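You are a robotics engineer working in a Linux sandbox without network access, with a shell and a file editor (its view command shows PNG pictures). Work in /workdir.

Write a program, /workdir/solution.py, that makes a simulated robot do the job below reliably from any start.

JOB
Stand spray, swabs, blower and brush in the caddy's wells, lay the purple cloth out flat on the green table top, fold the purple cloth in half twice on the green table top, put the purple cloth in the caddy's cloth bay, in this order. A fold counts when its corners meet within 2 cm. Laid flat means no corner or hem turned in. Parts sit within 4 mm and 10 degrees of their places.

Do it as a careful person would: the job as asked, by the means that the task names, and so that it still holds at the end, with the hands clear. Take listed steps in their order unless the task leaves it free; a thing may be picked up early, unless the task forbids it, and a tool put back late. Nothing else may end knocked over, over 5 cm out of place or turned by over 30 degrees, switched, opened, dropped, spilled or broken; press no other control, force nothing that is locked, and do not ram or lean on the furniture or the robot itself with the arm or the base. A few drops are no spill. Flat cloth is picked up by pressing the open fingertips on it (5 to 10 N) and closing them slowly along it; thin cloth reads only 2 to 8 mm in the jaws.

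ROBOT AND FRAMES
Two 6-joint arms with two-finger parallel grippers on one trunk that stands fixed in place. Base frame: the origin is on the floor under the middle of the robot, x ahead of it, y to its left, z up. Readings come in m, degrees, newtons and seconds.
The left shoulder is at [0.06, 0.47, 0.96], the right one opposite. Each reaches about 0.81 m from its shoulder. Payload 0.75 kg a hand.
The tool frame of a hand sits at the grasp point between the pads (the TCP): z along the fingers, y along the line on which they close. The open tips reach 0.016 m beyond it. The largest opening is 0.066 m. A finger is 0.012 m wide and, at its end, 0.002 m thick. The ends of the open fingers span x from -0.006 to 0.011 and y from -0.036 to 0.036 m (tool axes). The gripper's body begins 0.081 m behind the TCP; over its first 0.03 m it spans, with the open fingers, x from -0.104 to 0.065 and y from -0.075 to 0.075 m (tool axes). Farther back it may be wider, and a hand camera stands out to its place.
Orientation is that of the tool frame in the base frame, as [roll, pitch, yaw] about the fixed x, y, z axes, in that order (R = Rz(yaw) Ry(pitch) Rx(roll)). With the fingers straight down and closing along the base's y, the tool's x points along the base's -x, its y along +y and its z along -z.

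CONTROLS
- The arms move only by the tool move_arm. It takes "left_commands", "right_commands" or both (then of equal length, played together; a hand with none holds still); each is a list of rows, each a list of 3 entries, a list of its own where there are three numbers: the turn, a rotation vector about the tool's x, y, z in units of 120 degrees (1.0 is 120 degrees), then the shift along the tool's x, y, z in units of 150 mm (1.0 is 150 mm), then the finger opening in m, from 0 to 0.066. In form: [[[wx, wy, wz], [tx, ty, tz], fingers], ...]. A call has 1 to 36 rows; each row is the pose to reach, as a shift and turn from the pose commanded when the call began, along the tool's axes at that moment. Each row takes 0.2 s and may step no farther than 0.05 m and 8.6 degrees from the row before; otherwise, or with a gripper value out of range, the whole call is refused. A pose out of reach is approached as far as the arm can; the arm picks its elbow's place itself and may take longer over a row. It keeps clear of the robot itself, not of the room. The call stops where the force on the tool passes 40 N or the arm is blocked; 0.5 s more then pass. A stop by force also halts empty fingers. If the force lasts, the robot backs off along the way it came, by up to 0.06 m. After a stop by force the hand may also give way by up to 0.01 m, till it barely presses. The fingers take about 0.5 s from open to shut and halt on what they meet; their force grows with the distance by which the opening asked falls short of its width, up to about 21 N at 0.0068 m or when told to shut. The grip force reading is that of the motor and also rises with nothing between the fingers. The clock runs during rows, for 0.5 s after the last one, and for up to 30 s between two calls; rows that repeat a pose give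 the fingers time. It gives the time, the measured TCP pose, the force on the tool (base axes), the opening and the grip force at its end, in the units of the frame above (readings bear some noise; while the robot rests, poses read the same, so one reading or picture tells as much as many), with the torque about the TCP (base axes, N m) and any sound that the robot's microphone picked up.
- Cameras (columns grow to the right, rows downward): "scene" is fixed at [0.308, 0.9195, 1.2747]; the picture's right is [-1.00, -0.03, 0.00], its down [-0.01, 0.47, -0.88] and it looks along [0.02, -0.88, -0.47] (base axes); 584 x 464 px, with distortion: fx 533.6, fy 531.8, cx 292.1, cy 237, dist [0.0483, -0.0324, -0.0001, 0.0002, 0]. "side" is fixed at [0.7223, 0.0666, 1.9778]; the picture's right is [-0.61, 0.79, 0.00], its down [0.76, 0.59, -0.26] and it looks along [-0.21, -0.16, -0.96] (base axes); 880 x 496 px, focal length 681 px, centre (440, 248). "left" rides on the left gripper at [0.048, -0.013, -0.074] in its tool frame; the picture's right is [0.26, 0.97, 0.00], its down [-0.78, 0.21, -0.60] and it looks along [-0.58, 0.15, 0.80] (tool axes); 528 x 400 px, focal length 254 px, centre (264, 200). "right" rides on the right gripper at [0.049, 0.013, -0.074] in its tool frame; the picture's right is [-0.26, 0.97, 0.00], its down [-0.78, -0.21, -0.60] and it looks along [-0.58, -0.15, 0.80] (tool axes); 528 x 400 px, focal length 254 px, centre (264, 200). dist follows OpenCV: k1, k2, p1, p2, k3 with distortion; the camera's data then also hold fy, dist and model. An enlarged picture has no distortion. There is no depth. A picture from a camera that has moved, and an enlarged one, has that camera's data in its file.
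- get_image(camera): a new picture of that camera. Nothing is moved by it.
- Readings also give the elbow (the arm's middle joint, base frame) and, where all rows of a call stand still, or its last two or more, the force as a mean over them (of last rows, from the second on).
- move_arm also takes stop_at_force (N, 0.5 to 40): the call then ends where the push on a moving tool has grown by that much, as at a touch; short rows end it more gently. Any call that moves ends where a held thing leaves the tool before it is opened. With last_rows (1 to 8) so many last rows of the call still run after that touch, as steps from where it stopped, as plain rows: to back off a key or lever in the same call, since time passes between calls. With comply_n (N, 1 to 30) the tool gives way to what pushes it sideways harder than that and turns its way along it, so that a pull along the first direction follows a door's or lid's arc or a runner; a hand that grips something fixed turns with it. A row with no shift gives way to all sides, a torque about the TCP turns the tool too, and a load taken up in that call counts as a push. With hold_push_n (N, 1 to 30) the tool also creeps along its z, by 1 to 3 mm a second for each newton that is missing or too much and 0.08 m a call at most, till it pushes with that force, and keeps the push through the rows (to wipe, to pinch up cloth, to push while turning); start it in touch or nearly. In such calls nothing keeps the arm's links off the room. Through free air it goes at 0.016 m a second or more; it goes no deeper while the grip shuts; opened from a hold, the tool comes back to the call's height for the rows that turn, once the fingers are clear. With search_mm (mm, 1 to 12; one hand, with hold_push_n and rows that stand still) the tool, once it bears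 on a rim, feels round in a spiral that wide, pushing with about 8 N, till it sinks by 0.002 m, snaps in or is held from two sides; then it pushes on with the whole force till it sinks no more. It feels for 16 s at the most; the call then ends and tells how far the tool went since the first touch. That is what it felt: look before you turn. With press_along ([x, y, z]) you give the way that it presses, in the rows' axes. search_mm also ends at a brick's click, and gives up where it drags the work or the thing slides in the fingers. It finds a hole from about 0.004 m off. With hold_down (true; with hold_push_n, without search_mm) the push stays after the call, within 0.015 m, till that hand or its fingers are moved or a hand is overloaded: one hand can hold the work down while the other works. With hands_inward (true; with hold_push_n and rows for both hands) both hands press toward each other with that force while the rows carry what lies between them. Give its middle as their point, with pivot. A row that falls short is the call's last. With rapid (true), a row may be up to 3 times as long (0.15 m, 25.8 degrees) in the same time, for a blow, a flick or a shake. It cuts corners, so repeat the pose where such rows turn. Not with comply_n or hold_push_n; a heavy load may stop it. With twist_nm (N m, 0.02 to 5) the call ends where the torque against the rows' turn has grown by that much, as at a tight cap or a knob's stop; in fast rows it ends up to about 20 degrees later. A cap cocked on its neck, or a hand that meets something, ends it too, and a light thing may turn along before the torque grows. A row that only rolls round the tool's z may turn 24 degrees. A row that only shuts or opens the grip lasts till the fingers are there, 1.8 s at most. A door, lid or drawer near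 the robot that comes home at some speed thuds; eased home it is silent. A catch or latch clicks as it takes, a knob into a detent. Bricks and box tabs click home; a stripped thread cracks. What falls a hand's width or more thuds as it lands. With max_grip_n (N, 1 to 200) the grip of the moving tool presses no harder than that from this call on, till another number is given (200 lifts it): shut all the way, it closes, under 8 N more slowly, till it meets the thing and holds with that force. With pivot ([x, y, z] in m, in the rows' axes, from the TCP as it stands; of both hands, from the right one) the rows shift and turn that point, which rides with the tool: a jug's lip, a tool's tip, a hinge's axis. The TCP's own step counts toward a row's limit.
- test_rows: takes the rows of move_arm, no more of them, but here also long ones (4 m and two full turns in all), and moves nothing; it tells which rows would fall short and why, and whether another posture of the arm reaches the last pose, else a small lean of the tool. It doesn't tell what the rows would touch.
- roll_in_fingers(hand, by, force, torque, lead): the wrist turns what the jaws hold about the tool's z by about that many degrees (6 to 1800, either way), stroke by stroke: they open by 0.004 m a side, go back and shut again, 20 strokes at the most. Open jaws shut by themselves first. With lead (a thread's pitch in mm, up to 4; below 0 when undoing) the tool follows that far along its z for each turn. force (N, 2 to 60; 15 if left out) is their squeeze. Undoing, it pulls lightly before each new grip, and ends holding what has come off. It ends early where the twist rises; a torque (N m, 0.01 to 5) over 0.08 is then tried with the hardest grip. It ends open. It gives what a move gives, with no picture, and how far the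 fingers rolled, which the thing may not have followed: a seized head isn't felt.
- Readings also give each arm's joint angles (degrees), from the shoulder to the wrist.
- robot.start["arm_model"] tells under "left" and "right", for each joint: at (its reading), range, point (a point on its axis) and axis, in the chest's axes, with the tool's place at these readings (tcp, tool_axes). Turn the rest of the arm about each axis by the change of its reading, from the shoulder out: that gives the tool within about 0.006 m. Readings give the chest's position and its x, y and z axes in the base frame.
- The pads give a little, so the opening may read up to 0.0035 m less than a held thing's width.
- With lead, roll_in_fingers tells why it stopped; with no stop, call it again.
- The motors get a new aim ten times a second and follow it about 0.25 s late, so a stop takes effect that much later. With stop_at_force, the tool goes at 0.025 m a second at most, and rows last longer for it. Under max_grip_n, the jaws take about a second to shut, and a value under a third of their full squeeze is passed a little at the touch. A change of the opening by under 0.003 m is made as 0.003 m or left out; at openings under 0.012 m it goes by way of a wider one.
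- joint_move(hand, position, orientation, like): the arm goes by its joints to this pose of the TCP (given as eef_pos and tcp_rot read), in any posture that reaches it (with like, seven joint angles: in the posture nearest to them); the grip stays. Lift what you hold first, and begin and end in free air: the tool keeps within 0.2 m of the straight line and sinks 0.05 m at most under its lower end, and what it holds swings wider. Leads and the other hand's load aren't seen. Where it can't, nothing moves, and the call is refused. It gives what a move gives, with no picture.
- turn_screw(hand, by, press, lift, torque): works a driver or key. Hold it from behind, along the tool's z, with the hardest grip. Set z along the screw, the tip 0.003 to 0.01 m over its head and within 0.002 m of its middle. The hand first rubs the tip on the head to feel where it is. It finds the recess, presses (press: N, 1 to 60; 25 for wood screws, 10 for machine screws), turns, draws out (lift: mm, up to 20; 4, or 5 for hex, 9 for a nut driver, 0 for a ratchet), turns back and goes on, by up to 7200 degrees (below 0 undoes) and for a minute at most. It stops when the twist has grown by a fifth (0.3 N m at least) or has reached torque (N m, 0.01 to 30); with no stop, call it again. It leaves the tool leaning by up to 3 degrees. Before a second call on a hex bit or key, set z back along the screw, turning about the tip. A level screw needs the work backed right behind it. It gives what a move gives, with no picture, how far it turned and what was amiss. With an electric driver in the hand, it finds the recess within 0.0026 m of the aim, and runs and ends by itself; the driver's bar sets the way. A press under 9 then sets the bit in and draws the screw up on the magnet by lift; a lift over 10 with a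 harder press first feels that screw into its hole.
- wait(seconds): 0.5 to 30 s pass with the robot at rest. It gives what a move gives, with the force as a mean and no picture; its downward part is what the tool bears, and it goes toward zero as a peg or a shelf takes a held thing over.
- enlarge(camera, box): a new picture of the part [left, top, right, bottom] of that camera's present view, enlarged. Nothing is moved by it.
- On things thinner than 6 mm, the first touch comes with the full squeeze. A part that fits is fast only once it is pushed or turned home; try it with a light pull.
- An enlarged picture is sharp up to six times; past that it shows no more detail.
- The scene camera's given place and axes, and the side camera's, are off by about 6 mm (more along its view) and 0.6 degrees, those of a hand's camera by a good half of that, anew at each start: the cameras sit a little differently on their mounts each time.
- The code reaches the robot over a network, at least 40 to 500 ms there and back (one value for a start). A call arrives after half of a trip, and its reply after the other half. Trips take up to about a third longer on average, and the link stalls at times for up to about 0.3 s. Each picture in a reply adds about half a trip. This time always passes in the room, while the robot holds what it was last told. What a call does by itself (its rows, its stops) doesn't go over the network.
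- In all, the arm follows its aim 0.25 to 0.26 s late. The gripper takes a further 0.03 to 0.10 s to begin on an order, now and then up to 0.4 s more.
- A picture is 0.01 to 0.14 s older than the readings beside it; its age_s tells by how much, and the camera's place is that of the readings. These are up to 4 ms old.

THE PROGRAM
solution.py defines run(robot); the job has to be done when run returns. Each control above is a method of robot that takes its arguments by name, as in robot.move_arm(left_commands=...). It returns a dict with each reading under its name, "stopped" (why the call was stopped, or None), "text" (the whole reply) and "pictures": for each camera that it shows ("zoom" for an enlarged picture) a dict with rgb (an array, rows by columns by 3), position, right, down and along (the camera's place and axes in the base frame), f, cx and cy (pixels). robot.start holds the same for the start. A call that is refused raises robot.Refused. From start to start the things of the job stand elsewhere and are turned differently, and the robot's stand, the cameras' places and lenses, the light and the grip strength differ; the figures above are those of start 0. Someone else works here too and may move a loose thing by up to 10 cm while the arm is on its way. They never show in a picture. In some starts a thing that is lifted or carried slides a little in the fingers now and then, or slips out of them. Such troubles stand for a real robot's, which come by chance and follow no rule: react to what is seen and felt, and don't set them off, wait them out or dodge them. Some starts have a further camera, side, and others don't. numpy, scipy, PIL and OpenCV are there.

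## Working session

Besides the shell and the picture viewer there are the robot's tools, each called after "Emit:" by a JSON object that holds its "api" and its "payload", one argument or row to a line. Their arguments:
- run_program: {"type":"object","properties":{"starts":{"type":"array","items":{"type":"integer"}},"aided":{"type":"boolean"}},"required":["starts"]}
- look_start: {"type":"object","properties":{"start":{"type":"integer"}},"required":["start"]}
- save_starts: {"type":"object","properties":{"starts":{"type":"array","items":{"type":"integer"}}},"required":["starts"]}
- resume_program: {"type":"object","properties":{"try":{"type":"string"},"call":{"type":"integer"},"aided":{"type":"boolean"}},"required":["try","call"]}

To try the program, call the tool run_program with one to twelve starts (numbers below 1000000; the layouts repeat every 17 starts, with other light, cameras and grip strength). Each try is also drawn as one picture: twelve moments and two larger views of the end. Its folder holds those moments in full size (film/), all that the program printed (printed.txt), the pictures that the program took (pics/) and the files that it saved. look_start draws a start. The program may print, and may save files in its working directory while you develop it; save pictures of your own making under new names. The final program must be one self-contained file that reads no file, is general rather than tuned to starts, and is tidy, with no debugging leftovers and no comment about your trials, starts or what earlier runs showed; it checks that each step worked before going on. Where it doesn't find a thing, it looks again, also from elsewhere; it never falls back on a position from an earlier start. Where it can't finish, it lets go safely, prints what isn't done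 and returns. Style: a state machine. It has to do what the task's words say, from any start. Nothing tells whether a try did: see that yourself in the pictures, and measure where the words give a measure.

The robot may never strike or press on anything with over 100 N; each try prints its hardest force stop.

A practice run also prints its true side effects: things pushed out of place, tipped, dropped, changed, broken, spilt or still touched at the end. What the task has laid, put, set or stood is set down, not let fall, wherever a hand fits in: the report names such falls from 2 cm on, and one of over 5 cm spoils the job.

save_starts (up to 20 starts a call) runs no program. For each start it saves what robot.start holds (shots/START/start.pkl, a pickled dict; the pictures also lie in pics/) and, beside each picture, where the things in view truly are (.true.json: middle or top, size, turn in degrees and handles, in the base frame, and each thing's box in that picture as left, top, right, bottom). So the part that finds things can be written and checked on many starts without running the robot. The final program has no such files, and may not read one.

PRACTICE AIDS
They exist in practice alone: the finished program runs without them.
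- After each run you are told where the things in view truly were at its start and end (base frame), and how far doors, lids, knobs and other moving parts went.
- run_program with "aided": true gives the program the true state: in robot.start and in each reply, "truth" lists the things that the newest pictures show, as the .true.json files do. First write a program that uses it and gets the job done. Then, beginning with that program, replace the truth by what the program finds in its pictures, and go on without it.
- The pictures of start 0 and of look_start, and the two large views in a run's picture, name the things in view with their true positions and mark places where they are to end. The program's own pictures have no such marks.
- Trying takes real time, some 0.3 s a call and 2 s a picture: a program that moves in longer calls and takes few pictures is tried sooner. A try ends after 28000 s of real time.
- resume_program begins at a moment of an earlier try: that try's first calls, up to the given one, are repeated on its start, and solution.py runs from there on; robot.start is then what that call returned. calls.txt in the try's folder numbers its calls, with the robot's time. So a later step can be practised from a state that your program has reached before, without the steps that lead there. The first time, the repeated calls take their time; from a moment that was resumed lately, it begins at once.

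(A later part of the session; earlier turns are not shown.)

```bash
cd /workdir && cat src/c_survey.py src/e_clothsight.py src/z_job.py
```

```text
# ------------------------------------------------------------------ getting to know the place

# points on the outside of a gripper, tool frame
HAND_BODY = np.array([[x, y, z] for x, y, z in
                      [(0.065, 0.0, -0.075), (0.03, 0.075, -0.081), (0.03, -0.075, -0.081), (-0.04, 0.075, -0.081),
                       (-0.04, -0.075, -0.081), (-0.104, 0.03, -0.081), (-0.104, -0.03, -0.081),
                       (-0.14, 0.03, -0.14), (-0.14, -0.03, -0.14), (-0.11, 0.0, -0.2), (0.04, 0.0, -0.14),
                       (0.04, 0.0, -0.2)]])


@functools.lru_cache(64)
def hand_skin(opening):
    """Points all over the fingers and the lower side of a gripper, tool frame."""
    back = np.linspace(0, 0.097, 9)
    fingers = [np.c_[x, side * y, 0.016 - back] for side in (-1, 1)
               for x in (-0.006 - 0.15 * back, 0.011 + 0.15 * back)
               for y in (opening / 2 + 0 * back, opening / 2 + 0.003 + 0.36 * back)]
    rail = [(x, y, -0.081) for x in np.linspace(-0.04, 0.03, 5) for y in np.linspace(-0.075, 0.075, 11)]
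    bracket = [(x, y, -0.081) for x in np.linspace(-0.104, -0.055, 4) for y in np.linspace(-0.03, 0.03, 5)]
    camera = [(x, y, -0.068) for x in (0.04, 0.055, 0.068) for y in np.linspace(-0.036, 0.036, 5)]
    return np.concatenate(fingers + [rail, bracket, camera, HAND_BODY])


class Site:
    """What is known of the place, and the free moves within it."""

    SAFE_Z = TABLE_Z + 0.19
    STAND_X, STAND_Z = 0.18, 0.833      # the front and the top of the plate that the arms stand on

    def __init__(self, rig):
        self.rig, self.arms = rig, rig.arms
        self.caddy = self.table = None
        self.plain = {hand: View(rig.start["pictures"][hand]) for hand in HANDS}
        self.fingers = {}
        self.views = []
        self.things = {}
        self.balance = {hand: np.ones(3, np.float32) for hand in HANDS}

    def look(self, hand, around=None):
        """A picture from the hand, enlarged to the given points if there are any."""
        arm = self.arms[hand]
        box = None
        if around is not None:
            pixels = self.plain[hand].placed(arm.camera(arm.q, arm.read @ arm.mount)).project(around)
            size = np.array(self.plain[hand].rgb.shape[1::-1])
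            half = np.clip((np.ptp(pixels, axis=0) / size).max(), 0.2, 1.0) * size / 2
            middle = np.clip((pixels.min(0) + pixels.max(0)) / 2, half, size - half)
            box = np.r_[middle - half, middle + half]
        view = self.rig.look(hand, box)
        view.balance = self.balance[hand]
        if hand in self.fingers:
            fingers = np.uint8(self.fingers[hand])
            if view.width < OPEN - 0.003:
                cv2.fillConvexPoly(fingers, cv2.convexHull(cv2.findNonZero(fingers)), 1)
            scale = view.f / self.plain[hand].f
            shift = view.centre - scale * self.plain[hand].centre
            view.hidden = cv2.warpAffine(fingers, np.c_[scale * np.eye(2), shift],
                                         view.rgb.shape[1::-1], flags=cv2.INTER_NEAREST) > 0
        return view

    def clear_of_walls(self, pose, gap=0.015):
        body = pose.point(HAND_BODY)
        if self.table is None:
            return body[:, 0].max() < self.caddy.pose.p[0] + 0.22
        return body[:, 0].max() < self.table.high[0] - gap and body[:, 1].min() > self.table.low[1] + gap

    def clear_of_stand(self, pose, gap=0.01):
        body = pose.point(hand_skin(OPEN))
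        return bool(np.all((body[:, 0] > self.STAND_X + gap) | (body[:, 2] > self.STAND_Z + gap)))

    def allows(self, hand, *poses):
        return all(self.clear_of_walls(p) and self.clear_of_stand(p) and self.arms[hand].reaches(p) for p in poses)

    def room(self, points, but=None):
        """How far the points keep from the caddy and from the things."""
        local = self.caddy.pose.local(points)
        tray = np.linalg.norm(np.maximum(abs(local) - [*Caddy.HALF, Caddy.INSERT_Z], 0), axis=1).min()
        return min([tray] + [thing.gap(points) for name, thing in self.things.items() if name != but])

    def move(self, hand, *poses, **options):
        stopped = self.rig.go(hand, *poses, **options)
        if stopped:
            raise Trouble(f"the {hand} hand was stopped on its way ({stopped})")
        arm = self.arms[hand]
        if norm(arm.read.p - arm.aim.p) > 0.035:
            arm.aim = arm.read
            raise Trouble(f"the {hand} hand did not get where it was sent")

    def travel(self, hand, pose, opening=None, height=SAFE_Z, step=0.045):
        """Goes to the pose, by way of a safe height."""
        arm, here = self.arms[hand], self.rig.aimed(hand)
        way = []
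        if norm(here.tip[:2] - pose.tip[:2]) > 0.03:
            for end in (here, pose):
                if end.tip[2] < height - 0.01:
                    way.append(arm.drawn_in(end.shifted(UP * (height - end.tip[2]))))
        self.move(hand, *way, pose, opening=opening, step=step)

    def park(self, hand):
        tip = [0.33, 0.44 * np.sign(self.arms[hand].shoulder[1]), TABLE_Z + 0.3]
        if norm(self.arms[hand].pose.tip - tip) > 0.03:
            self.travel(hand, tip_pose(tip, hand_axes(0)), opening=OPEN)

    def use(self, hand):
        """Gets the other hand out of this one's way."""
        self.park("left" if hand == "right" else "right")

    def viewpoint(self, hand, target, yaw, lean, distance):
        """A pose from which the hand's camera shows the target beyond the fingertips."""
        axes = hand_axes(yaw, lean)
        line = unit([-0.3, 0.0, 1.0])
        return Pose(target - axes @ (self.arms[hand].mount.p + distance * line), axes)

    def survey(self):
        """Finds caddy and table, and learns from the caddy how far off the arms' readings are."""
        self.caddy = self.find_caddy()
        sightings, corners = [], {}
        for hand in HANDS:
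            self.use(hand)
            views = []
            for pose in self.caddy_viewpoints(hand):
                self.travel(hand, pose)
                views.append(self.look(hand))
            fingers = finger_pixels(views)
            self.fingers[hand] = ndimage.binary_dilation(fingers, iterations=3)
            corners[hand] = (views[0], finger_corners(self.arms[hand], views[0], fingers))
            green = np.median(np.concatenate([view.rgb[is_green(view.rgb)] for view in views]), axis=0)
            self.balance[hand] = np.float32(TABLE_TINT / green)
            for view in views:
                view.hidden, view.balance = self.fingers[hand], self.balance[hand]
            if hand == "left":
                self.caddy = Caddy.search(views) or self.caddy
            fits = [fit for fit in (self.caddy.align(v, Caddy.WELLS) for v in views) if fit]
            if len(fits) < 4:
                raise Trouble(f"the {hand} camera did not see the caddy well")
            sightings += fits
            self.views += views
        self.caddy = calibrate(self.arms, self.caddy, sightings, corners)
        self.refresh_views()
        fits = [fit for fit in (self.caddy.align(v, Caddy.WELLS, rough=False) for v in self.views) if fit]
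        self.caddy = calibrate(self.arms, self.caddy, fits, corners)
        self.refresh_views()
        DEV.show("calib", len(sightings), len(fits), self.caddy.place)  # DEV
        DEV.show("calib miss", np.array([np.median(abs(m(v.placed(v.arm.camera(v.q, v.read)), self.caddy))) for v, m in fits]))  # DEV
        for tip, yaw in (([0.3, -0.25, 0.36], 10), ([0.3, -0.38, 0.36], -40)):
            self.travel("right", tip_pose(np.add(tip, UP * TABLE_Z), hand_axes(yaw)))
            self.views.append(self.look("right"))
        self.table = Table(self.views, self.caddy)
        [DEV.view("survey", v) for v in self.views]  # DEV
        DEV.show("table", self.table.low, self.table.high)  # DEV

    def refresh_views(self):
        for view in self.views:
            view.pose = view.arm.camera(view.q, view.read)

    def find_caddy(self):
        caddy = Caddy.search(list(self.plain.values()))
        if caddy is None:
            for hand in HANDS:
                self.park(hand)
            height, width = self.rig.start["pictures"]["scene"]["rgb"].shape[:2]
            caddy = Caddy.search([self.rig.look("scene", (0, 0, width, height))])
        if caddy is None:
            raise Trouble("the caddy was not found")
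        return caddy

    def caddy_viewpoints(self, hand):
        """Poses from which the hand sees the caddy, as different from each other as they can be."""
        arm, poses = self.arms[hand], []
        target = self.caddy.pose.p
        for swing in range(-80, 81, 20):
            for lean in (-15, 0, 15, 30, 45):
                for distance in (0.29, 0.35, 0.42, 0.5):
                    pose = self.viewpoint(hand, target, arm.bearing(target) + swing, lean, distance)
                    if (pose.tip[2] > self.SAFE_Z - 0.02 and pose.p[0] > 0.27 and abs(pose.p[1]) < 0.4
                            and pose.p[1] * np.sign(arm.shoulder[1]) > -0.12 and self.allows(hand, pose)):
                        poses.append(pose)
        if len(poses) < 5:
            raise Trouble(f"the {hand} hand cannot get a view of the caddy")
        angles = np.array([arm.solve(pose) for pose in poses]) * [2, 2, 2, 1.5, 1.5, 0.7]
        chosen = [int(np.argmax(np.linalg.norm(angles - angles.mean(0), axis=1)))]
        while len(chosen) < min(8, len(poses)):
            chosen.append(int(np.linalg.norm(angles[:, None] - angles[chosen], axis=2).min(1).argmax()))
        return [poses[i] for i in sorted(chosen)]
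# ------------------------------------------------------------------ seeing the cloth

CLOTH_Z = TABLE_Z + 0.002


def purpleness(rgb):
    """Near 1 on the cloth, 0 off it, passing through one half at its edge."""
    f = cv2.GaussianBlur(rgb.astype(np.float32), (0, 0), 0.6)
    tint = (0.5 * (f[..., 0] + f[..., 2]) - f[..., 1]) / (f.sum(2) + 20)
    near = ndimage.binary_dilation(ndimage.binary_opening(is_purple(rgb)), iterations=2)
    return np.clip(0.5 + (tint - 0.012) / 0.08, 0, 1) * near


class Corner:
    """A point of the cloth's outline that sticks out."""

    def __init__(self, tip, inward, angle, quality):
        self.tip, self.inward, self.angle, self.quality = tip, inward, angle, quality

    def inside(self, depth):
        return self.tip + depth * self.inward


class Footprint:
    """Where the cloth lies: the part of a level plane that no view shows bare."""

    def __init__(self, views, middle, half, cell=0.001, z=CLOTH_Z):
        self.cell, self.origin, self.z = cell, np.asarray(middle)[:2] - half, z
        steps = np.arange(int(2 * half / cell)) * cell
        grid = np.stack(np.broadcast_arrays(self.origin[0] + steps[None], self.origin[1] + steps[:, None], z), -1)
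        self.layers = np.array([view.sample(purpleness(view.rgb), grid) for view in views])
        self.seen = np.array([view.sample(~view.hidden, grid) > 0.99 for view in views])
        self.pictures = [view.sample(view.rgb, grid) for view in views]
        self.known = self.seen.any(0)
        level = np.where(self.seen, self.layers, 1).min(0) * self.known
        labels, count = ndimage.label(level > 0.5)
        sizes = np.bincount(labels.ravel())[1:]
        self.mask = ndimage.binary_fill_holes(labels == 1 + sizes.argmax()) if count else labels > 0
        self.area = self.mask.sum() * cell ** 2
        self.found = self.area > 3e-4
        if self.found:
            contour = max(cv2.findContours(np.uint8(self.mask), cv2.RETR_EXTERNAL, cv2.CHAIN_APPROX_NONE)[0], key=len)
            self.outline = self.evenly(self.origin + contour[:, 0] * cell)
            self.middle = self.origin + np.array(ndimage.center_of_mass(self.mask))[::-1] * cell

    @staticmethod
    def evenly(points):
        """The closed line again, counter-clockwise, with a point every millimetre."""
        points = ndimage.gaussian_filter1d(points, 1.0, axis=0, mode="wrap")
        if cv2.contourArea(np.float32(points), True) < 0:
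            points = points[::-1]
        points = np.r_[points, points[:1]]
        length = np.r_[0, np.cumsum(np.linalg.norm(np.diff(points, axis=0), axis=1))]
        marks = np.arange(0, length[-1], 0.001)
        return np.c_[np.interp(marks, length, points[:, 0]), np.interp(marks, length, points[:, 1])]

    def read(self, image, points):
        cells = (np.asarray(points, float) - self.origin) / self.cell
        return ndimage.map_coordinates(np.asarray(image, np.float32), [cells[..., 1], cells[..., 0]], order=1)

    @property
    def whole(self):
        """Whether the outline runs everywhere against something that was seen."""
        return self.read(ndimage.binary_erosion(self.known, iterations=3), self.outline).mean() > 0.995

    def corners(self, leg=22):
        """The points that stick out, the likeliest true corner first."""
        line, count = self.outline, len(self.outline)
        before, after = line - np.roll(line, 12, 0), np.roll(line, -12, 0) - line
        bend = np.arctan2(before[:, 0] * after[:, 1] - before[:, 1] * after[:, 0], (before * after).sum(1))
        peaks = np.nonzero((bend > 0.7) & (bend == ndimage.maximum_filter1d(bend, 21, mode="wrap")))[0]
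        corners = []
        for i in peaks:
            sides, crooked = [], 0.0
            for sign in (-1, 1):
                points = line[(i + sign * np.arange(4, leg + 1)) % count]
                way = np.linalg.svd(points - points.mean(0))[2][0]
                way *= np.sign(way @ (points[-1] - points[0]))
                crooked = max(crooked, np.std((points - points.mean(0)) @ [way[1], -way[0]]))
                sides.append((points.mean(0), way))
            (p, a), (q, b) = sides
            angle = np.degrees(np.arccos(np.clip(a @ b, -1, 1)))
            if not 30 < angle < 140:
                continue
            tip, inward = p + a * np.linalg.solve(np.c_[a, -b], q - p)[0], unit(a + b)
            blunt = np.linalg.norm(line - tip, axis=1).min()
            corner = Corner(tip, inward, angle, 0.0)
            corner.blunt, corner.crooked = blunt, crooked
            corner.raised, corner.uneven = self.raised(tip, a, b), self.uneven(tip, a, b)
            corner.quality = float(np.exp(-0.5 * (((angle - 90) / 12) ** 2 + (max(blunt - 0.002, 0) / 0.002) ** 2
                                                  + (crooked / 0.0012) ** 2 + (corner.raised / 0.004) ** 2
                                                  + (corner.uneven / 0.08) ** 2)))
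            corners.append(corner)
        return sorted(corners, key=lambda c: -c.quality)

    def raised(self, tip, a, b):
        """How much the views disagree about a corner's two edges: they agree only at the table's level."""
        worst = 0.0
        for along, other in ((a, b), (b, a)):
            out = -unit(other - along * (other @ along))
            strip = tip + np.arange(0.002, 0.02, 0.002)[:, None, None] * along + np.arange(-0.003, 0.015, 0.001)[:, None] * out
            widths = [self.read(layer, strip).sum(1).mean() * 0.001
                      for layer, seen in zip(self.layers, self.seen) if self.read(seen, strip).min() > 0.5]
            if widths:
                worst = max(worst, np.ptp(widths))
        return worst

    def uneven(self, tip, a, b):
        """How much the shade varies within a corner; a single flat layer is evenly lit."""
        u, v = np.meshgrid(*[np.arange(0.004, 0.024, 0.001)] * 2)
        patch = tip + u[..., None] * a + v[..., None] * b
        shades = [self.read(cv2.GaussianBlur(picture[..., 1], (0, 0), 1.0), patch)
                  for picture, seen in zip(self.pictures, self.seen) if self.read(seen, patch).min() > 0.5]
        return float(np.median([s.std() / (s.mean() + 5) for s in shades])) if shades else 0.1
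# ------------------------------------------------------------------ the job

class Job:
    """The state machine. Each state is a method that returns the next state, or None at the end."""

    def __init__(self, robot):
        self.site = Site(Rig(robot))
        self.stocker = Stocker(self.site)
        self.name = self.near = None    # the thing that is being put away, and where it was last
        self.visits = collections.Counter()

    def count(self, what, limit):
        """Gives up when the same thing has been tried too often."""
        self.visits[what] += 1
        if self.visits[what] > limit:
            raise GiveUp(f"too many tries to {what}")

    def run(self, state):
        while state:
            DEV.show(state.__name__, self.name, "call", DEV.calls, "t", DEV.time)  # DEV
            try:
                state = state()
            except Trouble as trouble:
                print("trouble:", trouble)
                state = self.recover

    def survey(self):
        self.site.survey()
        self.stocker.take_stock()
        return self.next_thing

    def next_thing(self):
        self.name = next((name for name in SHAPES if name not in self.stocker.seated), None)
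        if self.name is None:
            return self.cloth
        self.near = None
        return self.pick if self.name in self.site.things else self.seek

    def seek(self):
        self.count(f"find the {self.name}", 8)
        self.stocker.seek(self.name, self.near)
        return self.pick

    def pick(self):
        self.count(f"pick up the {self.name}", 9)
        thing = self.site.things[self.name]
        self.near = thing.along(0.04)
        hand, grasp = self.stocker.plan_pick(thing)
        DEV.show("   grasp", hand, "yaw %.0f lean %.0f" % (lean_and_yaw(grasp.R)[1], np.degrees(norm(lean_and_yaw(grasp.R)[0]))))  # DEV
        return self.seat if self.stocker.pick(hand, self.name, grasp) else self.seek

    def seat(self):
        stocker = self.stocker
        for _ in range(2):
            goal = stocker.fit_to_seat(stocker.hand, stocker.held)
            if goal is None:
                break
            stocker.carry(goal)
            if stocker.seat():
                stocker.let_go()
                return self.check_seat
        return self.set_aside

    def check_seat(self):
        stocker, well = self.stocker, self.site.caddy.well(self.name)
        if stocker.is_seated(self.name, self.site.look("left")) or stocker.is_seated(self.name, stocker.glance(well)):
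            stocker.seated.append(self.name)
            return self.next_thing
        self.near = well
        return self.seek

    def set_aside(self):
        """Puts the held thing down where it can be taken with a better grasp."""
        stocker = self.stocker
        near = self.site.arms[stocker.hand].pose.p
        goal = (stocker.fit_to_stand(stocker.hand, stocker.held, near)
                or stocker.fit_to_lay(stocker.hand, stocker.held, near))
        if goal is None:
            raise GiveUp(f"there is no place to put the {self.name} down")
        self.near = goal.p
        stocker.set_down(goal)
        return self.seek

    def recover(self):
        """After a stop or a loss: goes on from what the hand now holds."""
        self.count("recover", 25)
        stocker = self.stocker
        if self.site.table is None:
            return self.survey
        if stocker.hand and self.site.arms[stocker.hand].width > 0.003:
            stocker.feel_and_see()
            stocker.lift(0.06)
            return self.seat
        if stocker.hand:
            self.near = self.site.arms[stocker.hand].pose.p
            stocker.hand = stocker.held = None
        for hand, arm in self.site.arms.items():
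            if arm.pose.tip[2] < Site.SAFE_Z - 0.02:
                self.site.rig.go(hand, arm.drawn_in(stocker.backed_off(self.site.rig.aimed(hand), 0.12)), step=0.025)
        return self.seek

    def cloth(self):
        self.site.park("left")
        DEV.keep("state", dev_state(self.site))  # DEV
        return None
```

```bash
cd /workdir && cat src/dev.py exp/common.py exp/two.py exp/e14.py exp/r.py exp/i3.py build.py
```

```text
import pickle as _pickle, base64 as _b64, zlib as _zlib
np.set_printoptions(precision=4, suppress=True, linewidth=220)
class _Dev:
    def __init__(s): s.calls=0; s.time=0; s.truth={}; s.n=0; s.log=[]; s.t=0
    def attach(s, robot):
        s.robot=robot; s.fixed=None
        for t in robot.start.get('truth',[]): s.truth[t['name']]=t
    def show(s,*a): print(*a, flush=True)
    def snap(s, tag, cam='side', centre=None, half=0.33):
        p=s.fixed.get(cam)
        if p is None: return
        v=View(dict(p,rgb=np.zeros((1,1,3),'u1'))); H,W=p['shape']
        c=np.array(centre if centre is not None else s.centre)
        q=v.project(np.array([c+[a*half*.75,b*half*.75,z] for a in(-1,1) for b in(-1,1) for z in ((0,) if cam=='side' else (0,.3))]))
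        lo=np.clip(q.min(0),0,[W,H]); hi=np.clip(q.max(0),0,[W,H])
        r=s.robot.enlarge(camera=cam,box=[int(lo[0]),int(lo[1]),int(hi[0]),int(hi[1])])
        for t in r.get('truth',[]): s.truth[t['name']]=t
        z=View(r['pictures']['zoom']); im=z.rgb
        if cam=='side':
            g=np.linspace(half,-half,440); im=z.sample(im,np.stack(np.broadcast_arrays(c[0]+g[:,None],c[1]+g[None],.745),-1))
        else: im=cv2.resize(im,(556,440))
        s.save(tag,im)
        t=s.truth.get('purple cloth')
        if t and 'truth' in r: print('  snap',s.n-1,tag,np.array(t['own_corners']).tolist(),t['lies_open'],t['top_z'],{k:v for k,v in t.items() if k not in('name','centre','corners','top_z','own_corners','lies_open','box')})
    def save(s,tag,im):
        cv2.imwrite('d%03d_%s.png'%(s.n,tag),np.clip(im,0,255).astype('u1')[...,::-1] if im.ndim==3 else np.clip(im,0,255).astype('u1')); s.n+=1
    def view(s,tag,v,**extra):
        d=dict(png=cv2.imencode('.png',v.rgb)[1],p=v.pose.p,R=v.pose.R,f=v.f,centre=v.centre,hidden=np.packbits(v.hidden),truth=dict(s.truth),**extra)
        if hasattr(v,'hand'): d.update(hp=v.hand.p,hR=v.hand.R,q=v.q,width=v.width,arm=v.arm.name,rp=v.read.p,rR=v.read.R,balance=getattr(v,'balance',None))
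        s.t+=1; s.keep('v%03d_%s'%(s.t,tag),d)
    def keep(s,name,obj):
        open(name+'.pkl','wb').write(_pickle.dumps(obj))
DEV=_Dev()
def dev_state(site):
    st=site.rig.robot.start if not hasattr(site,'start0') else site.start0
    st0={k:v for k,v in st.items() if k not in('pictures','text')}; st0['pictures']={c:dict({k:v for k,v in p.items() if k!='rgb'},shape=p['rgb'].shape[:2] if 'shape' not in p else p['shape'],rgb=np.zeros((1,1,3),'u1')) for c,p in st['pictures'].items()}
    return dict(start=st0,errors={h:a.errors for h,a in site.arms.items()},caddy=site.caddy.place,table=(site.table.low,site.table.high),fingers={h:np.packbits(m) for h,m in site.fingers.items()},balance=site.balance)
def dev_site(robot):
    """A surveyed Site: from the embedded state when resuming, else by surveying."""
    DEV.attach(robot)
    if STATE is None or robot.start.get('time_s',1)==0:
        DEV.fixed={c:dict({k:v for k,v in p.items() if k!='rgb'},shape=p['rgb'].shape[:2]) for c,p in robot.start['pictures'].items()}
        site=Site(Rig(robot)); site.survey(); DEV.keep('state',dev_state(site))
    else:
        S=_pickle.loads(_zlib.decompress(_b64.b64decode(STATE))); now=robot.start
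        for h in HANDS: S['start']['pictures'][h]['rgb']=np.zeros((400,528,3),'u1')
        class _R: start=S['start']
        rig=Rig(_R); rig.robot=robot
        if 'left_eef_pos' not in now: now=robot.wait(seconds=.5)
        rig.note(now); site=Site(rig); site.start0=S['start']; DEV.fixed=S['start']['pictures']
        for h,a in rig.arms.items():
            a.errors=S['errors'][h]; a.aim=a.read; a.opening=OPEN if a.width>.06 else (0.0 if now[h+'_finger_force']>3 or a.width<.008 else a.width)
            site.fingers[h]=np.unpackbits(S['fingers'][h])[:400*528].reshape(400,528)>0
        site.balance=S.get('balance',site.balance); site.caddy=Caddy(*S['caddy']); site.table=Table.__new__(Table); site.table.low,site.table.high=S['table']; DEV.keep('state',S)
    DEV.centre=np.array([(site.table.low[0]+site.table.high[0])/2-.03,site.caddy.pose.p[1]-.44,.74])
    return site
def load_view(path):
    d=_pickle.load(open(path,'rb')); v=View.__new__(View); v.rgb=cv2.imdecode(d['png'],1); v.pose=Pose(d['p'],d['R']); v.f=d['f']; v.centre=d['centre']
    H,W=v.rgb.shape[:2]; v.hidden=np.unpackbits(d['hidden'])[:H*W].reshape(H,W)>0; v.d=d
    v.balance=d.get('balance'); v.paints=None
    if 'hp' in d: v.hand=Pose(d['hp'],d['hR']); v.q=d['q']; v.width=d['width']; v.read=Pose(d['rp'],d['rR'])
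    return v
def dev_foot(tag,fp,site=None,marks=(),size=440):
    im=np.clip(np.where(fp.seen[0][...,None],fp.pictures[0],fp.pictures[-1])*1.25,0,255).astype('u1').copy()
    px=lambda p:tuple(np.round((np.asarray(p)[:2]-fp.origin)/fp.cell).astype(int))
    if fp.found:
        for p in fp.outline[::3]: cv2.circle(im,px(p),0,(255,255,255),-1)
    if site is not None and 'purple cloth' in DEV.truth:
        for p in DEV.mine(site,DEV.truth['purple cloth']['own_corners']): cv2.circle(im,px(p),5,(255,255,0),1)
    for a,b in marks: cv2.arrowedLine(im,px(a),px(b),(0,255,255),2,tipLength=.1)
    im=np.ascontiguousarray(im.transpose(1,0,2)[::-1,::-1]); n=im.shape[0]
    for c in (fp.corners() if fp.found else []):
        q=n-1-np.array(px(c.tip))[::-1]; cv2.putText(im,'%d'%(c.quality*100),tuple(int(t) for t in q-[6,4]),0,.5,(255,40,40),2 if c.quality>.2 else 1)
    DEV.save(tag,cv2.resize(im,(size,size),interpolation=cv2.INTER_AREA))
def _mine(site,p):
    if 'yellow cleaning caddy' in DEV.truth: c=DEV.truth['yellow cleaning caddy']['centre']
    else: c=np.round((site.caddy.place[:2]-[0,.04])/.05)*.05+[0,.04]
    return site.caddy.pose.point(np.array(p)-[c[0],c[1],.74])
DEV.mine=_mine; DEV.foot=dev_foot
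TN={'spray':'blue spray bottle','swabs':'white swab pot','blower':'red dust blower','brush':'dusting brush'}
class Spy:
    def __init__(s,r): s.r=r; s.start=r.start; s.Refused=r.Refused; s.n=0
    def __getattr__(s,n):
        f=getattr(s.r,n)
        def g(**k):
            o=f(**k); s.n+=1; DEV.calls=s.n
            if isinstance(o,dict):
                for t in o.get('truth',[]) or []: DEV.truth[t['name']]=t
                DEV.time=o.get('time_s',getattr(DEV,'time',0))
                snd=[l for l in o.get('text','').splitlines() if 'sound' in l or 'heard' in l]
                if o.get('stopped') or snd: print('   !!',n,str(o.get('stopped'))[:110],snd)
            return o
        return g
def _things(site,names):
    o=[]
    for n in names:
        t=DEV.truth.get(TN[n]); th=site.things[n]
        o.append('%s %.2f %s'%(n,th.fit,((th.along(th.shape.height/2)-DEV.mine(site,t['centre']))*1e3).round().astype(int) if t else th.foot.round(3)))
    print('   notice',' | '.join(o))
def _offset(n):
    t=DEV.truth.get(TN[n]); c=DEV.truth.get('yellow cleaning caddy')
    if not t or not c: return ''
    w=Caddy(*c['centre'][:2],np.radians(c['yaw']+90)).well(n)
    return 'true %s %s'%(((np.array(t['centre'])-[0,0,SHAPES[n].height/2]-w)*1e3).round().astype(int),t['tilt'])
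DEV.things=_things; DEV.offset=_offset
def tcorners(site): return DEV.mine(site,DEV.truth['purple cloth']['own_corners'])
def best_axes(site,hand,tips,inward=None,leans=(0,10,20,30,40,46),both=True):
    arm=site.arms[hand]; b=arm.bearing(tips[0])
    for lean in leans:
        yaws=[b] if inward is None else sorted([inward,inward+180][:1+both],key=lambda y:abs(wrap(y-b)))
        for yaw in yaws:
            for sg in (1,-1):
                R=hand_axes(yaw,lean*sg)
                if all(site.allows(hand,tip_pose(at(t,TABLE_Z-.005),R),tip_pose(at(t,TABLE_Z+.05),R)) for t in tips) and (R@(HAND_BODY-TIP).T)[2].min()>.012: return R
    raise Trouble('no axes')
def pinch(site,hand,xy,R,w=0.025,push=6,rows=2,tag=None,lift=.035):
    rig=site.rig; arm=site.arms[hand]
    above=tip_pose(at(xy,TABLE_Z+.05),R); site.travel(hand,above,opening=w,height=TABLE_Z+.12)
    low=tip_pose(at(xy,TABLE_Z+.008),R); rig.go(hand,low,step=.02); rig.settle(hand,low)
    r=rig.send({hand:[(arm.aim,w)]*5},hold_push_n=push,press_along=(-UP@arm.aim.R).tolist()); t0=arm.pose.tip
    if tag: DEV.save(tag+'_pre',rig.look(hand).rgb)
    r=rig.set_fingers({hand:0},rows=rows,hold_push_n=push,press_along=(-UP@arm.aim.R).tolist()); t1=arm.pose.tip
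    rig.go(hand,rig.aimed(hand).shifted(UP*lift),step=.02); arm.aim=arm.read
    print('pinch',hand,'off',((t0-low.tip)*1000).round(),((t1-low.tip)*1000).round(),((arm.pose.tip-low.tip)*1000).round(),arm.width,arm.squeeze,rig.reply['stopped'])
    if tag: DEV.save(tag+'_post',rig.look(hand).rgb)
    return arm.squeeze>10
def overhead(site,hand,target,offset,height):
    arm=site.arms[hand]; line=arm.mount.R@unit([0,.2,1])
    for h in np.arange(height,.25,-.04):
        eye=at(target[:2]+offset*h,TABLE_Z+h); look=unit(at(target,TABLE_Z)-eye)
        for sp in (150,120,90,-90,-120,-150,0):
            R=hand_axes(arm.bearing(eye)+sp); d=R@line
            R=turn(unit(np.cross(d,look))*np.arccos(d@look))@R; pose=Pose(eye-R@arm.mount.p,R)
            if site.allows(hand,pose): return pose
def scan(site,mid,tag='scan',half=.27):
    views=[]
    ring=np.array([at(mid[:2]+half*direction(a),TABLE_Z) for a in range(0,360,45)])
    for a in (180,300,60):
        pose=overhead(site,'right',mid,.27*direction(a)+[-.08,0],.5)
        site.travel('right',pose,opening=OPEN); views.append(site.look('right',ring)); 
    DEV.truth.update({t['name']:t for t in site.rig.robot.wait(seconds=.5).get('truth',[])})
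    for v in views: DEV.view(tag,v)
    fp=Footprint(views,mid,half); DEV.foot(tag,fp,site)
    T=tcorners(site)
    print(tag,'area %.2f'%(fp.area/.09),fp.whole,'open',DEV.truth['purple cloth']['lies_open'],T.round(3).tolist())
    for c in fp.corners():
        d=np.linalg.norm(T[:,:2]-c.tip,axis=1); c.true=d.argmin() if d.min()<.012 else None
        if c.quality>.1 or c.true is not None: print('    ',c.true,c.tip.round(3),'q%.2f a%.0f b%.1f c%.1f r%.1f u%.3f d%.1f'%(c.quality,c.angle,c.blunt*1e3,c.crooked*1e3,c.raised*1e3,c.uneven,d.min()*1e3))
    return fp
def find(site,fp,i):
    T=tcorners(site)[i,:2]; c=min(fp.corners(),key=lambda c:norm(c.tip-T))
    if norm(c.tip-T)>.015: print('corner',i,'hidden'); return Corner(T,unit(fp.middle-T),90,0)
    return c
def pull(site,c,to,inward=None,high=.04,tag=None):
    g=c.inside(.027); R=best_axes(site,'right',[g],heading(c.inward))
    if not pinch(site,'right',g,R,tag=tag): site.rig.set_fingers({'right':OPEN}); return False
    inward=c.inward if inward is None else inward
    flip=wrap(lean_and_yaw(R)[1]-heading(c.inward)); e=np.array(to)+.027*inward
    R2=best_axes(site,'right',[e],heading(inward)+flip,both=False)
    site.rig.go('right',tip_pose(at((g*2+e)/3,TABLE_Z+high),R),tip_pose(at(e,TABLE_Z+.03),R2),tip_pose(at(e,TABLE_Z+.008),R2),step=.03)
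    site.rig.set_fingers({'right':.03}); site.rig.go('right',tip_pose(at(e,TABLE_Z+.08),R2))
    return True
W=.04; DEPTH=.036
def upright(site,hand,tip,yaw,least=0):
    arm=site.arms[hand]
    for lean in range(least,95,5):
        pose=tip_pose(tip,hand_axes(yaw,lean,arm.bearing(tip)))
        if site.allows(hand,pose): return pose
    print('no lean',hand,tip,yaw); return arm.drawn_in(tip_pose(tip,hand_axes(yaw,80,arm.bearing(tip))))
def plan(site,hand,c,w=W,want=0,flip=True,m=.005):
    b=heading(c.inward); u,v=direction(b-45),direction(b+45); opts=[]
    for d in range(-180,180,15):
        dev=abs(wrap(d-want,180 if flip else 360)); x,y=direction(b+d),direction(b+d+90)
        g=c.tip+sum(a*(m+(w/2+.002)*abs(y@a)+.006*abs(x@a)) for a in (u,v))
        for lean in (0,10,-10,20,-20,30,-30,38,-38): opts.append(((dev/30)**2+(lean/25)**2+.3*(abs(wrap(b+d-site.arms[hand].bearing(g)))/120)**2,g,hand_axes(b+d,lean)))
    for cost,g,R in sorted(opts,key=lambda o:o[0]):
        if site.allows(hand,tip_pose(at(g,TABLE_Z-.012),R),tip_pose(at(g,TABLE_Z+.05),R)): return g,R
    raise Trouble('no plan')
def grab(site,hand,c,tag=None,w=W,**k):
    rig=site.rig; arm=site.arms[hand]; g,R=k['pose'] if 'pose' in k else plan(site,hand,c,w,**k)
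    for k in range(3):
        site.travel(hand,tip_pose(at(g,TABLE_Z+.05),R),opening=w,height=TABLE_Z+.13); arm.aim=arm.read
        low=tip_pose(at(g,TABLE_Z+.008),R); rig.go(hand,low,step=.02); rig.settle(hand,low,tries=1)
        o=dict(hold_push_n=8,press_along=(-UP@arm.aim.R).tolist())
        rig.send({hand:[(arm.aim,w)]*6},**o); a=np.degrees(np.arcsin(arm.pose.R[2,1]))
        if tag: DEV.save(tag+'_pre',rig.look(hand).rgb)
        rig.set_fingers({hand:0},rows=3,**o)
        rig.go(hand,rig.aimed(hand).shifted(UP*.04),step=.02); arm.aim=arm.read
        print('grab',hand,g.round(3),'yaw %.0f lean %.0f tilt %.1f'%(lean_and_yaw(R)[1],np.degrees(norm(lean_and_yaw(R)[0])),a),arm.width,arm.squeeze,'z %.3f'%(arm.pose.tip[2]-TABLE_Z))
        if arm.width>.0012: return wrap(lean_and_yaw(R)[1]-heading(c.inward)) if c else 0
        rig.set_fingers({hand:w})
    raise Trouble('no grab')
def release(site,hands,w=W,press=True):
    rig=site.rig
    for h in hands:
        arm=site.arms[h]
        if press:
            o=dict(hold_push_n=3,press_along=(-UP@arm.aim.R).tolist())
            rig.send({h:[(arm.aim,0)]*4},**o); rig.set_fingers({h:w},rows=3)
        else: rig.set_fingers({h:w*.6})
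    rig.follow({h:[site.arms[h].drawn_in(rig.aimed(h).shifted(UP*.09))] for h in hands},step=.025)
    for h in hands: site.arms[h].aim=site.arms[h].read
def both(site,marks,yaws,step=.03):
    """marks: (left tip, right tip) list"""
    paths={h:[upright(site,h,np.array(m[i],float),yaws[i]) for m in marks] for i,h in enumerate(HANDS)}
    print('leans',[[int(np.degrees(norm(lean_and_yaw(p.R)[0]))+.5) for p in paths[h]] for h in HANDS],site.rig.follow(paths,step=step),[a.width for a in site.arms.values()])
def line(x,y,span,h): return (np.array([x,y,TABLE_Z+h]),np.array([x,y-span,TABLE_Z+h]))
def both_snap(tag): DEV.snap(tag); DEV.snap(tag,'scene')
def pair(site,A,B,wl,wr,w=W,tag=''):
    rig=site.rig
    site.travel('right',tip_pose([.45,-.38,1.0],hand_axes(0)))
    grab(site,'left',A,tag='l'+tag,want=wl,flip=False,w=w); grab(site,'right',B,tag='r'+tag,want=wr,w=w)
    L,R=[site.arms[h].pose.tip for h in HANDS]; yaws=[lean_and_yaw(site.arms[h].pose.R)[1] for h in HANDS]
    rot=wrap(-90-heading(R-L)); print('pair',L,R,norm(L-R),yaws,rot)
    return L,R,[y+rot for y in yaws]
def untuck(site,tip,inward,depth=.085,high=.06,back=.07,along=True):
    rig=site.rig; g=np.array(tip)+depth*inward; b=heading(inward)+(90 if along else 0)
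    R=best_axes(site,'right',[g,g+back*inward],b)
    grab(site,'right',None,pose=(g,R))
    rig.go('right',tip_pose(at(g+.2*back*inward,TABLE_Z+high),R),step=.025); both_snap('up')
    rig.go('right',tip_pose(at(g+back*inward,TABLE_Z+.012),R),step=.025)
    release(site,['right'],press=False)
def slide(site,hand,a,b,push=3,w=0,yaw=None):
    rig=site.rig; arm=site.arms[hand]; a,b=np.array(a),np.array(b); R=best_axes(site,hand,[a,b],yaw)
    site.travel(hand,tip_pose(at(a,TABLE_Z+.04),R),opening=w,height=TABLE_Z+.07); arm.aim=arm.read
    low=tip_pose(at(a,TABLE_Z+.008),R); rig.go(hand,low,step=.02); rig.settle(hand,low,tries=1); p0=arm.pose.tip
    o=dict(hold_push_n=push,press_along=(-UP@arm.aim.R).tolist())
    rig.send({hand:[(arm.aim,w)]*4},**o); p1=arm.pose.tip; n=int(norm(b-a)/.01)+1
    rig.send({hand:[(arm.aim.shifted(at((b-a)*(i+1)/n,0)),w) for i in range(n)]},**o); p2=arm.pose.tip; f=arm.force
    rig.go(hand,rig.aimed(hand).shifted(UP*.06),step=.025); arm.aim=arm.read
    print('slide',a.round(3),((b-a)*1e3).round(),'did',((p1-p0)*1e3).round(),((p2-p1)*1e3).round(),f)
def close(site,p,yaws,tag,lean=25,d=.17,hand='right',r=.05):
    for yaw in yaws:
        pose=site.viewpoint(hand,np.array(p),yaw,lean,d)
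        if not site.allows(hand,pose): print('no view',yaw); continue
        site.travel(hand,pose,opening=OPEN,height=TABLE_Z+.1)
        ring=np.array([p+at(r*direction(a),z) for a in range(0,360,45) for z in (-.01,.02)])
        DEV.save(tag,site.look(hand,ring).rgb*1.3)
def run(robot):
    site=dev_site(robot); rig=site.rig; DEV.snap('s'); T=tcorners(site)
    close(site,T[3]-[0,0,.015],(-40,20,80,130),'c3'); close(site,T[1],(20,80),'c1')
    c=T[3,:2]+[.004,-.004]; R=hand_axes(-45)
    site.travel('right',tip_pose(at(c,TABLE_Z+.06),R),opening=OPEN,height=TABLE_Z+.1); low=tip_pose(at(c,TABLE_Z+.016),R); rig.go('right',low,step=.02); rig.settle('right',low)
    DEV.save('pre',rig.look('right').rgb); rig.set_fingers({'right':0},rows=3); print(site.arms['right'].width); DEV.save('post',rig.look('right').rgb)
    rig.go('right',low.shifted([.02,-.02,.01]),low.shifted([.05,-.05,0]),step=.015); DEV.save('pulled',rig.look('right').rgb); DEV.snap('pulled')
    rig.set_fingers({'right':.04}); rig.go('right',rig.aimed('right').shifted(UP*.08)); DEV.snap('rel'); T=tcorners(site)
    close(site,T[3]-[0,0,.005],(-40,80),'c3')
def run(robot):
    robot=Spy(robot); DEV.attach(robot); job=Job(robot)
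    try: job.run(job.survey)
    except GiveUp as e: print('GIVEUP',e)
    print('END seated',job.stocker.seated,'call',DEV.calls,'t',DEV.time)
"""build.py [--final] [--state run_dir] [exp.py]: joins src/ into solution.py"""
import sys,glob,re,base64,zlib,pickle
a=sys.argv[1:]; final='--final' in a; state=None
if '--state' in a: state=base64.b64encode(zlib.compress(open(a[a.index('--state')+1]+'/state.pkl','rb').read())).decode()
exp=[x for x in a if x.endswith('.py')]
parts=[open(f).read().rstrip()+'\n' for f in sorted(glob.glob('/workdir/src/[a-z]_*.py'))]
s='\n\n'.join(parts)
if final: s=''.join(l for l in s.splitlines(True) if not l.rstrip().endswith('# DEV'))
else:
    s+='\n\nSTATE=%r\n'%state+open('/workdir/src/dev.py').read()
    for e in exp: s+='\n\n'+open(e).read()
open('/workdir/solution.py','w').write(s); compile(s,'solution.py','exec'); print('built',len(s.splitlines()),'lines')
```

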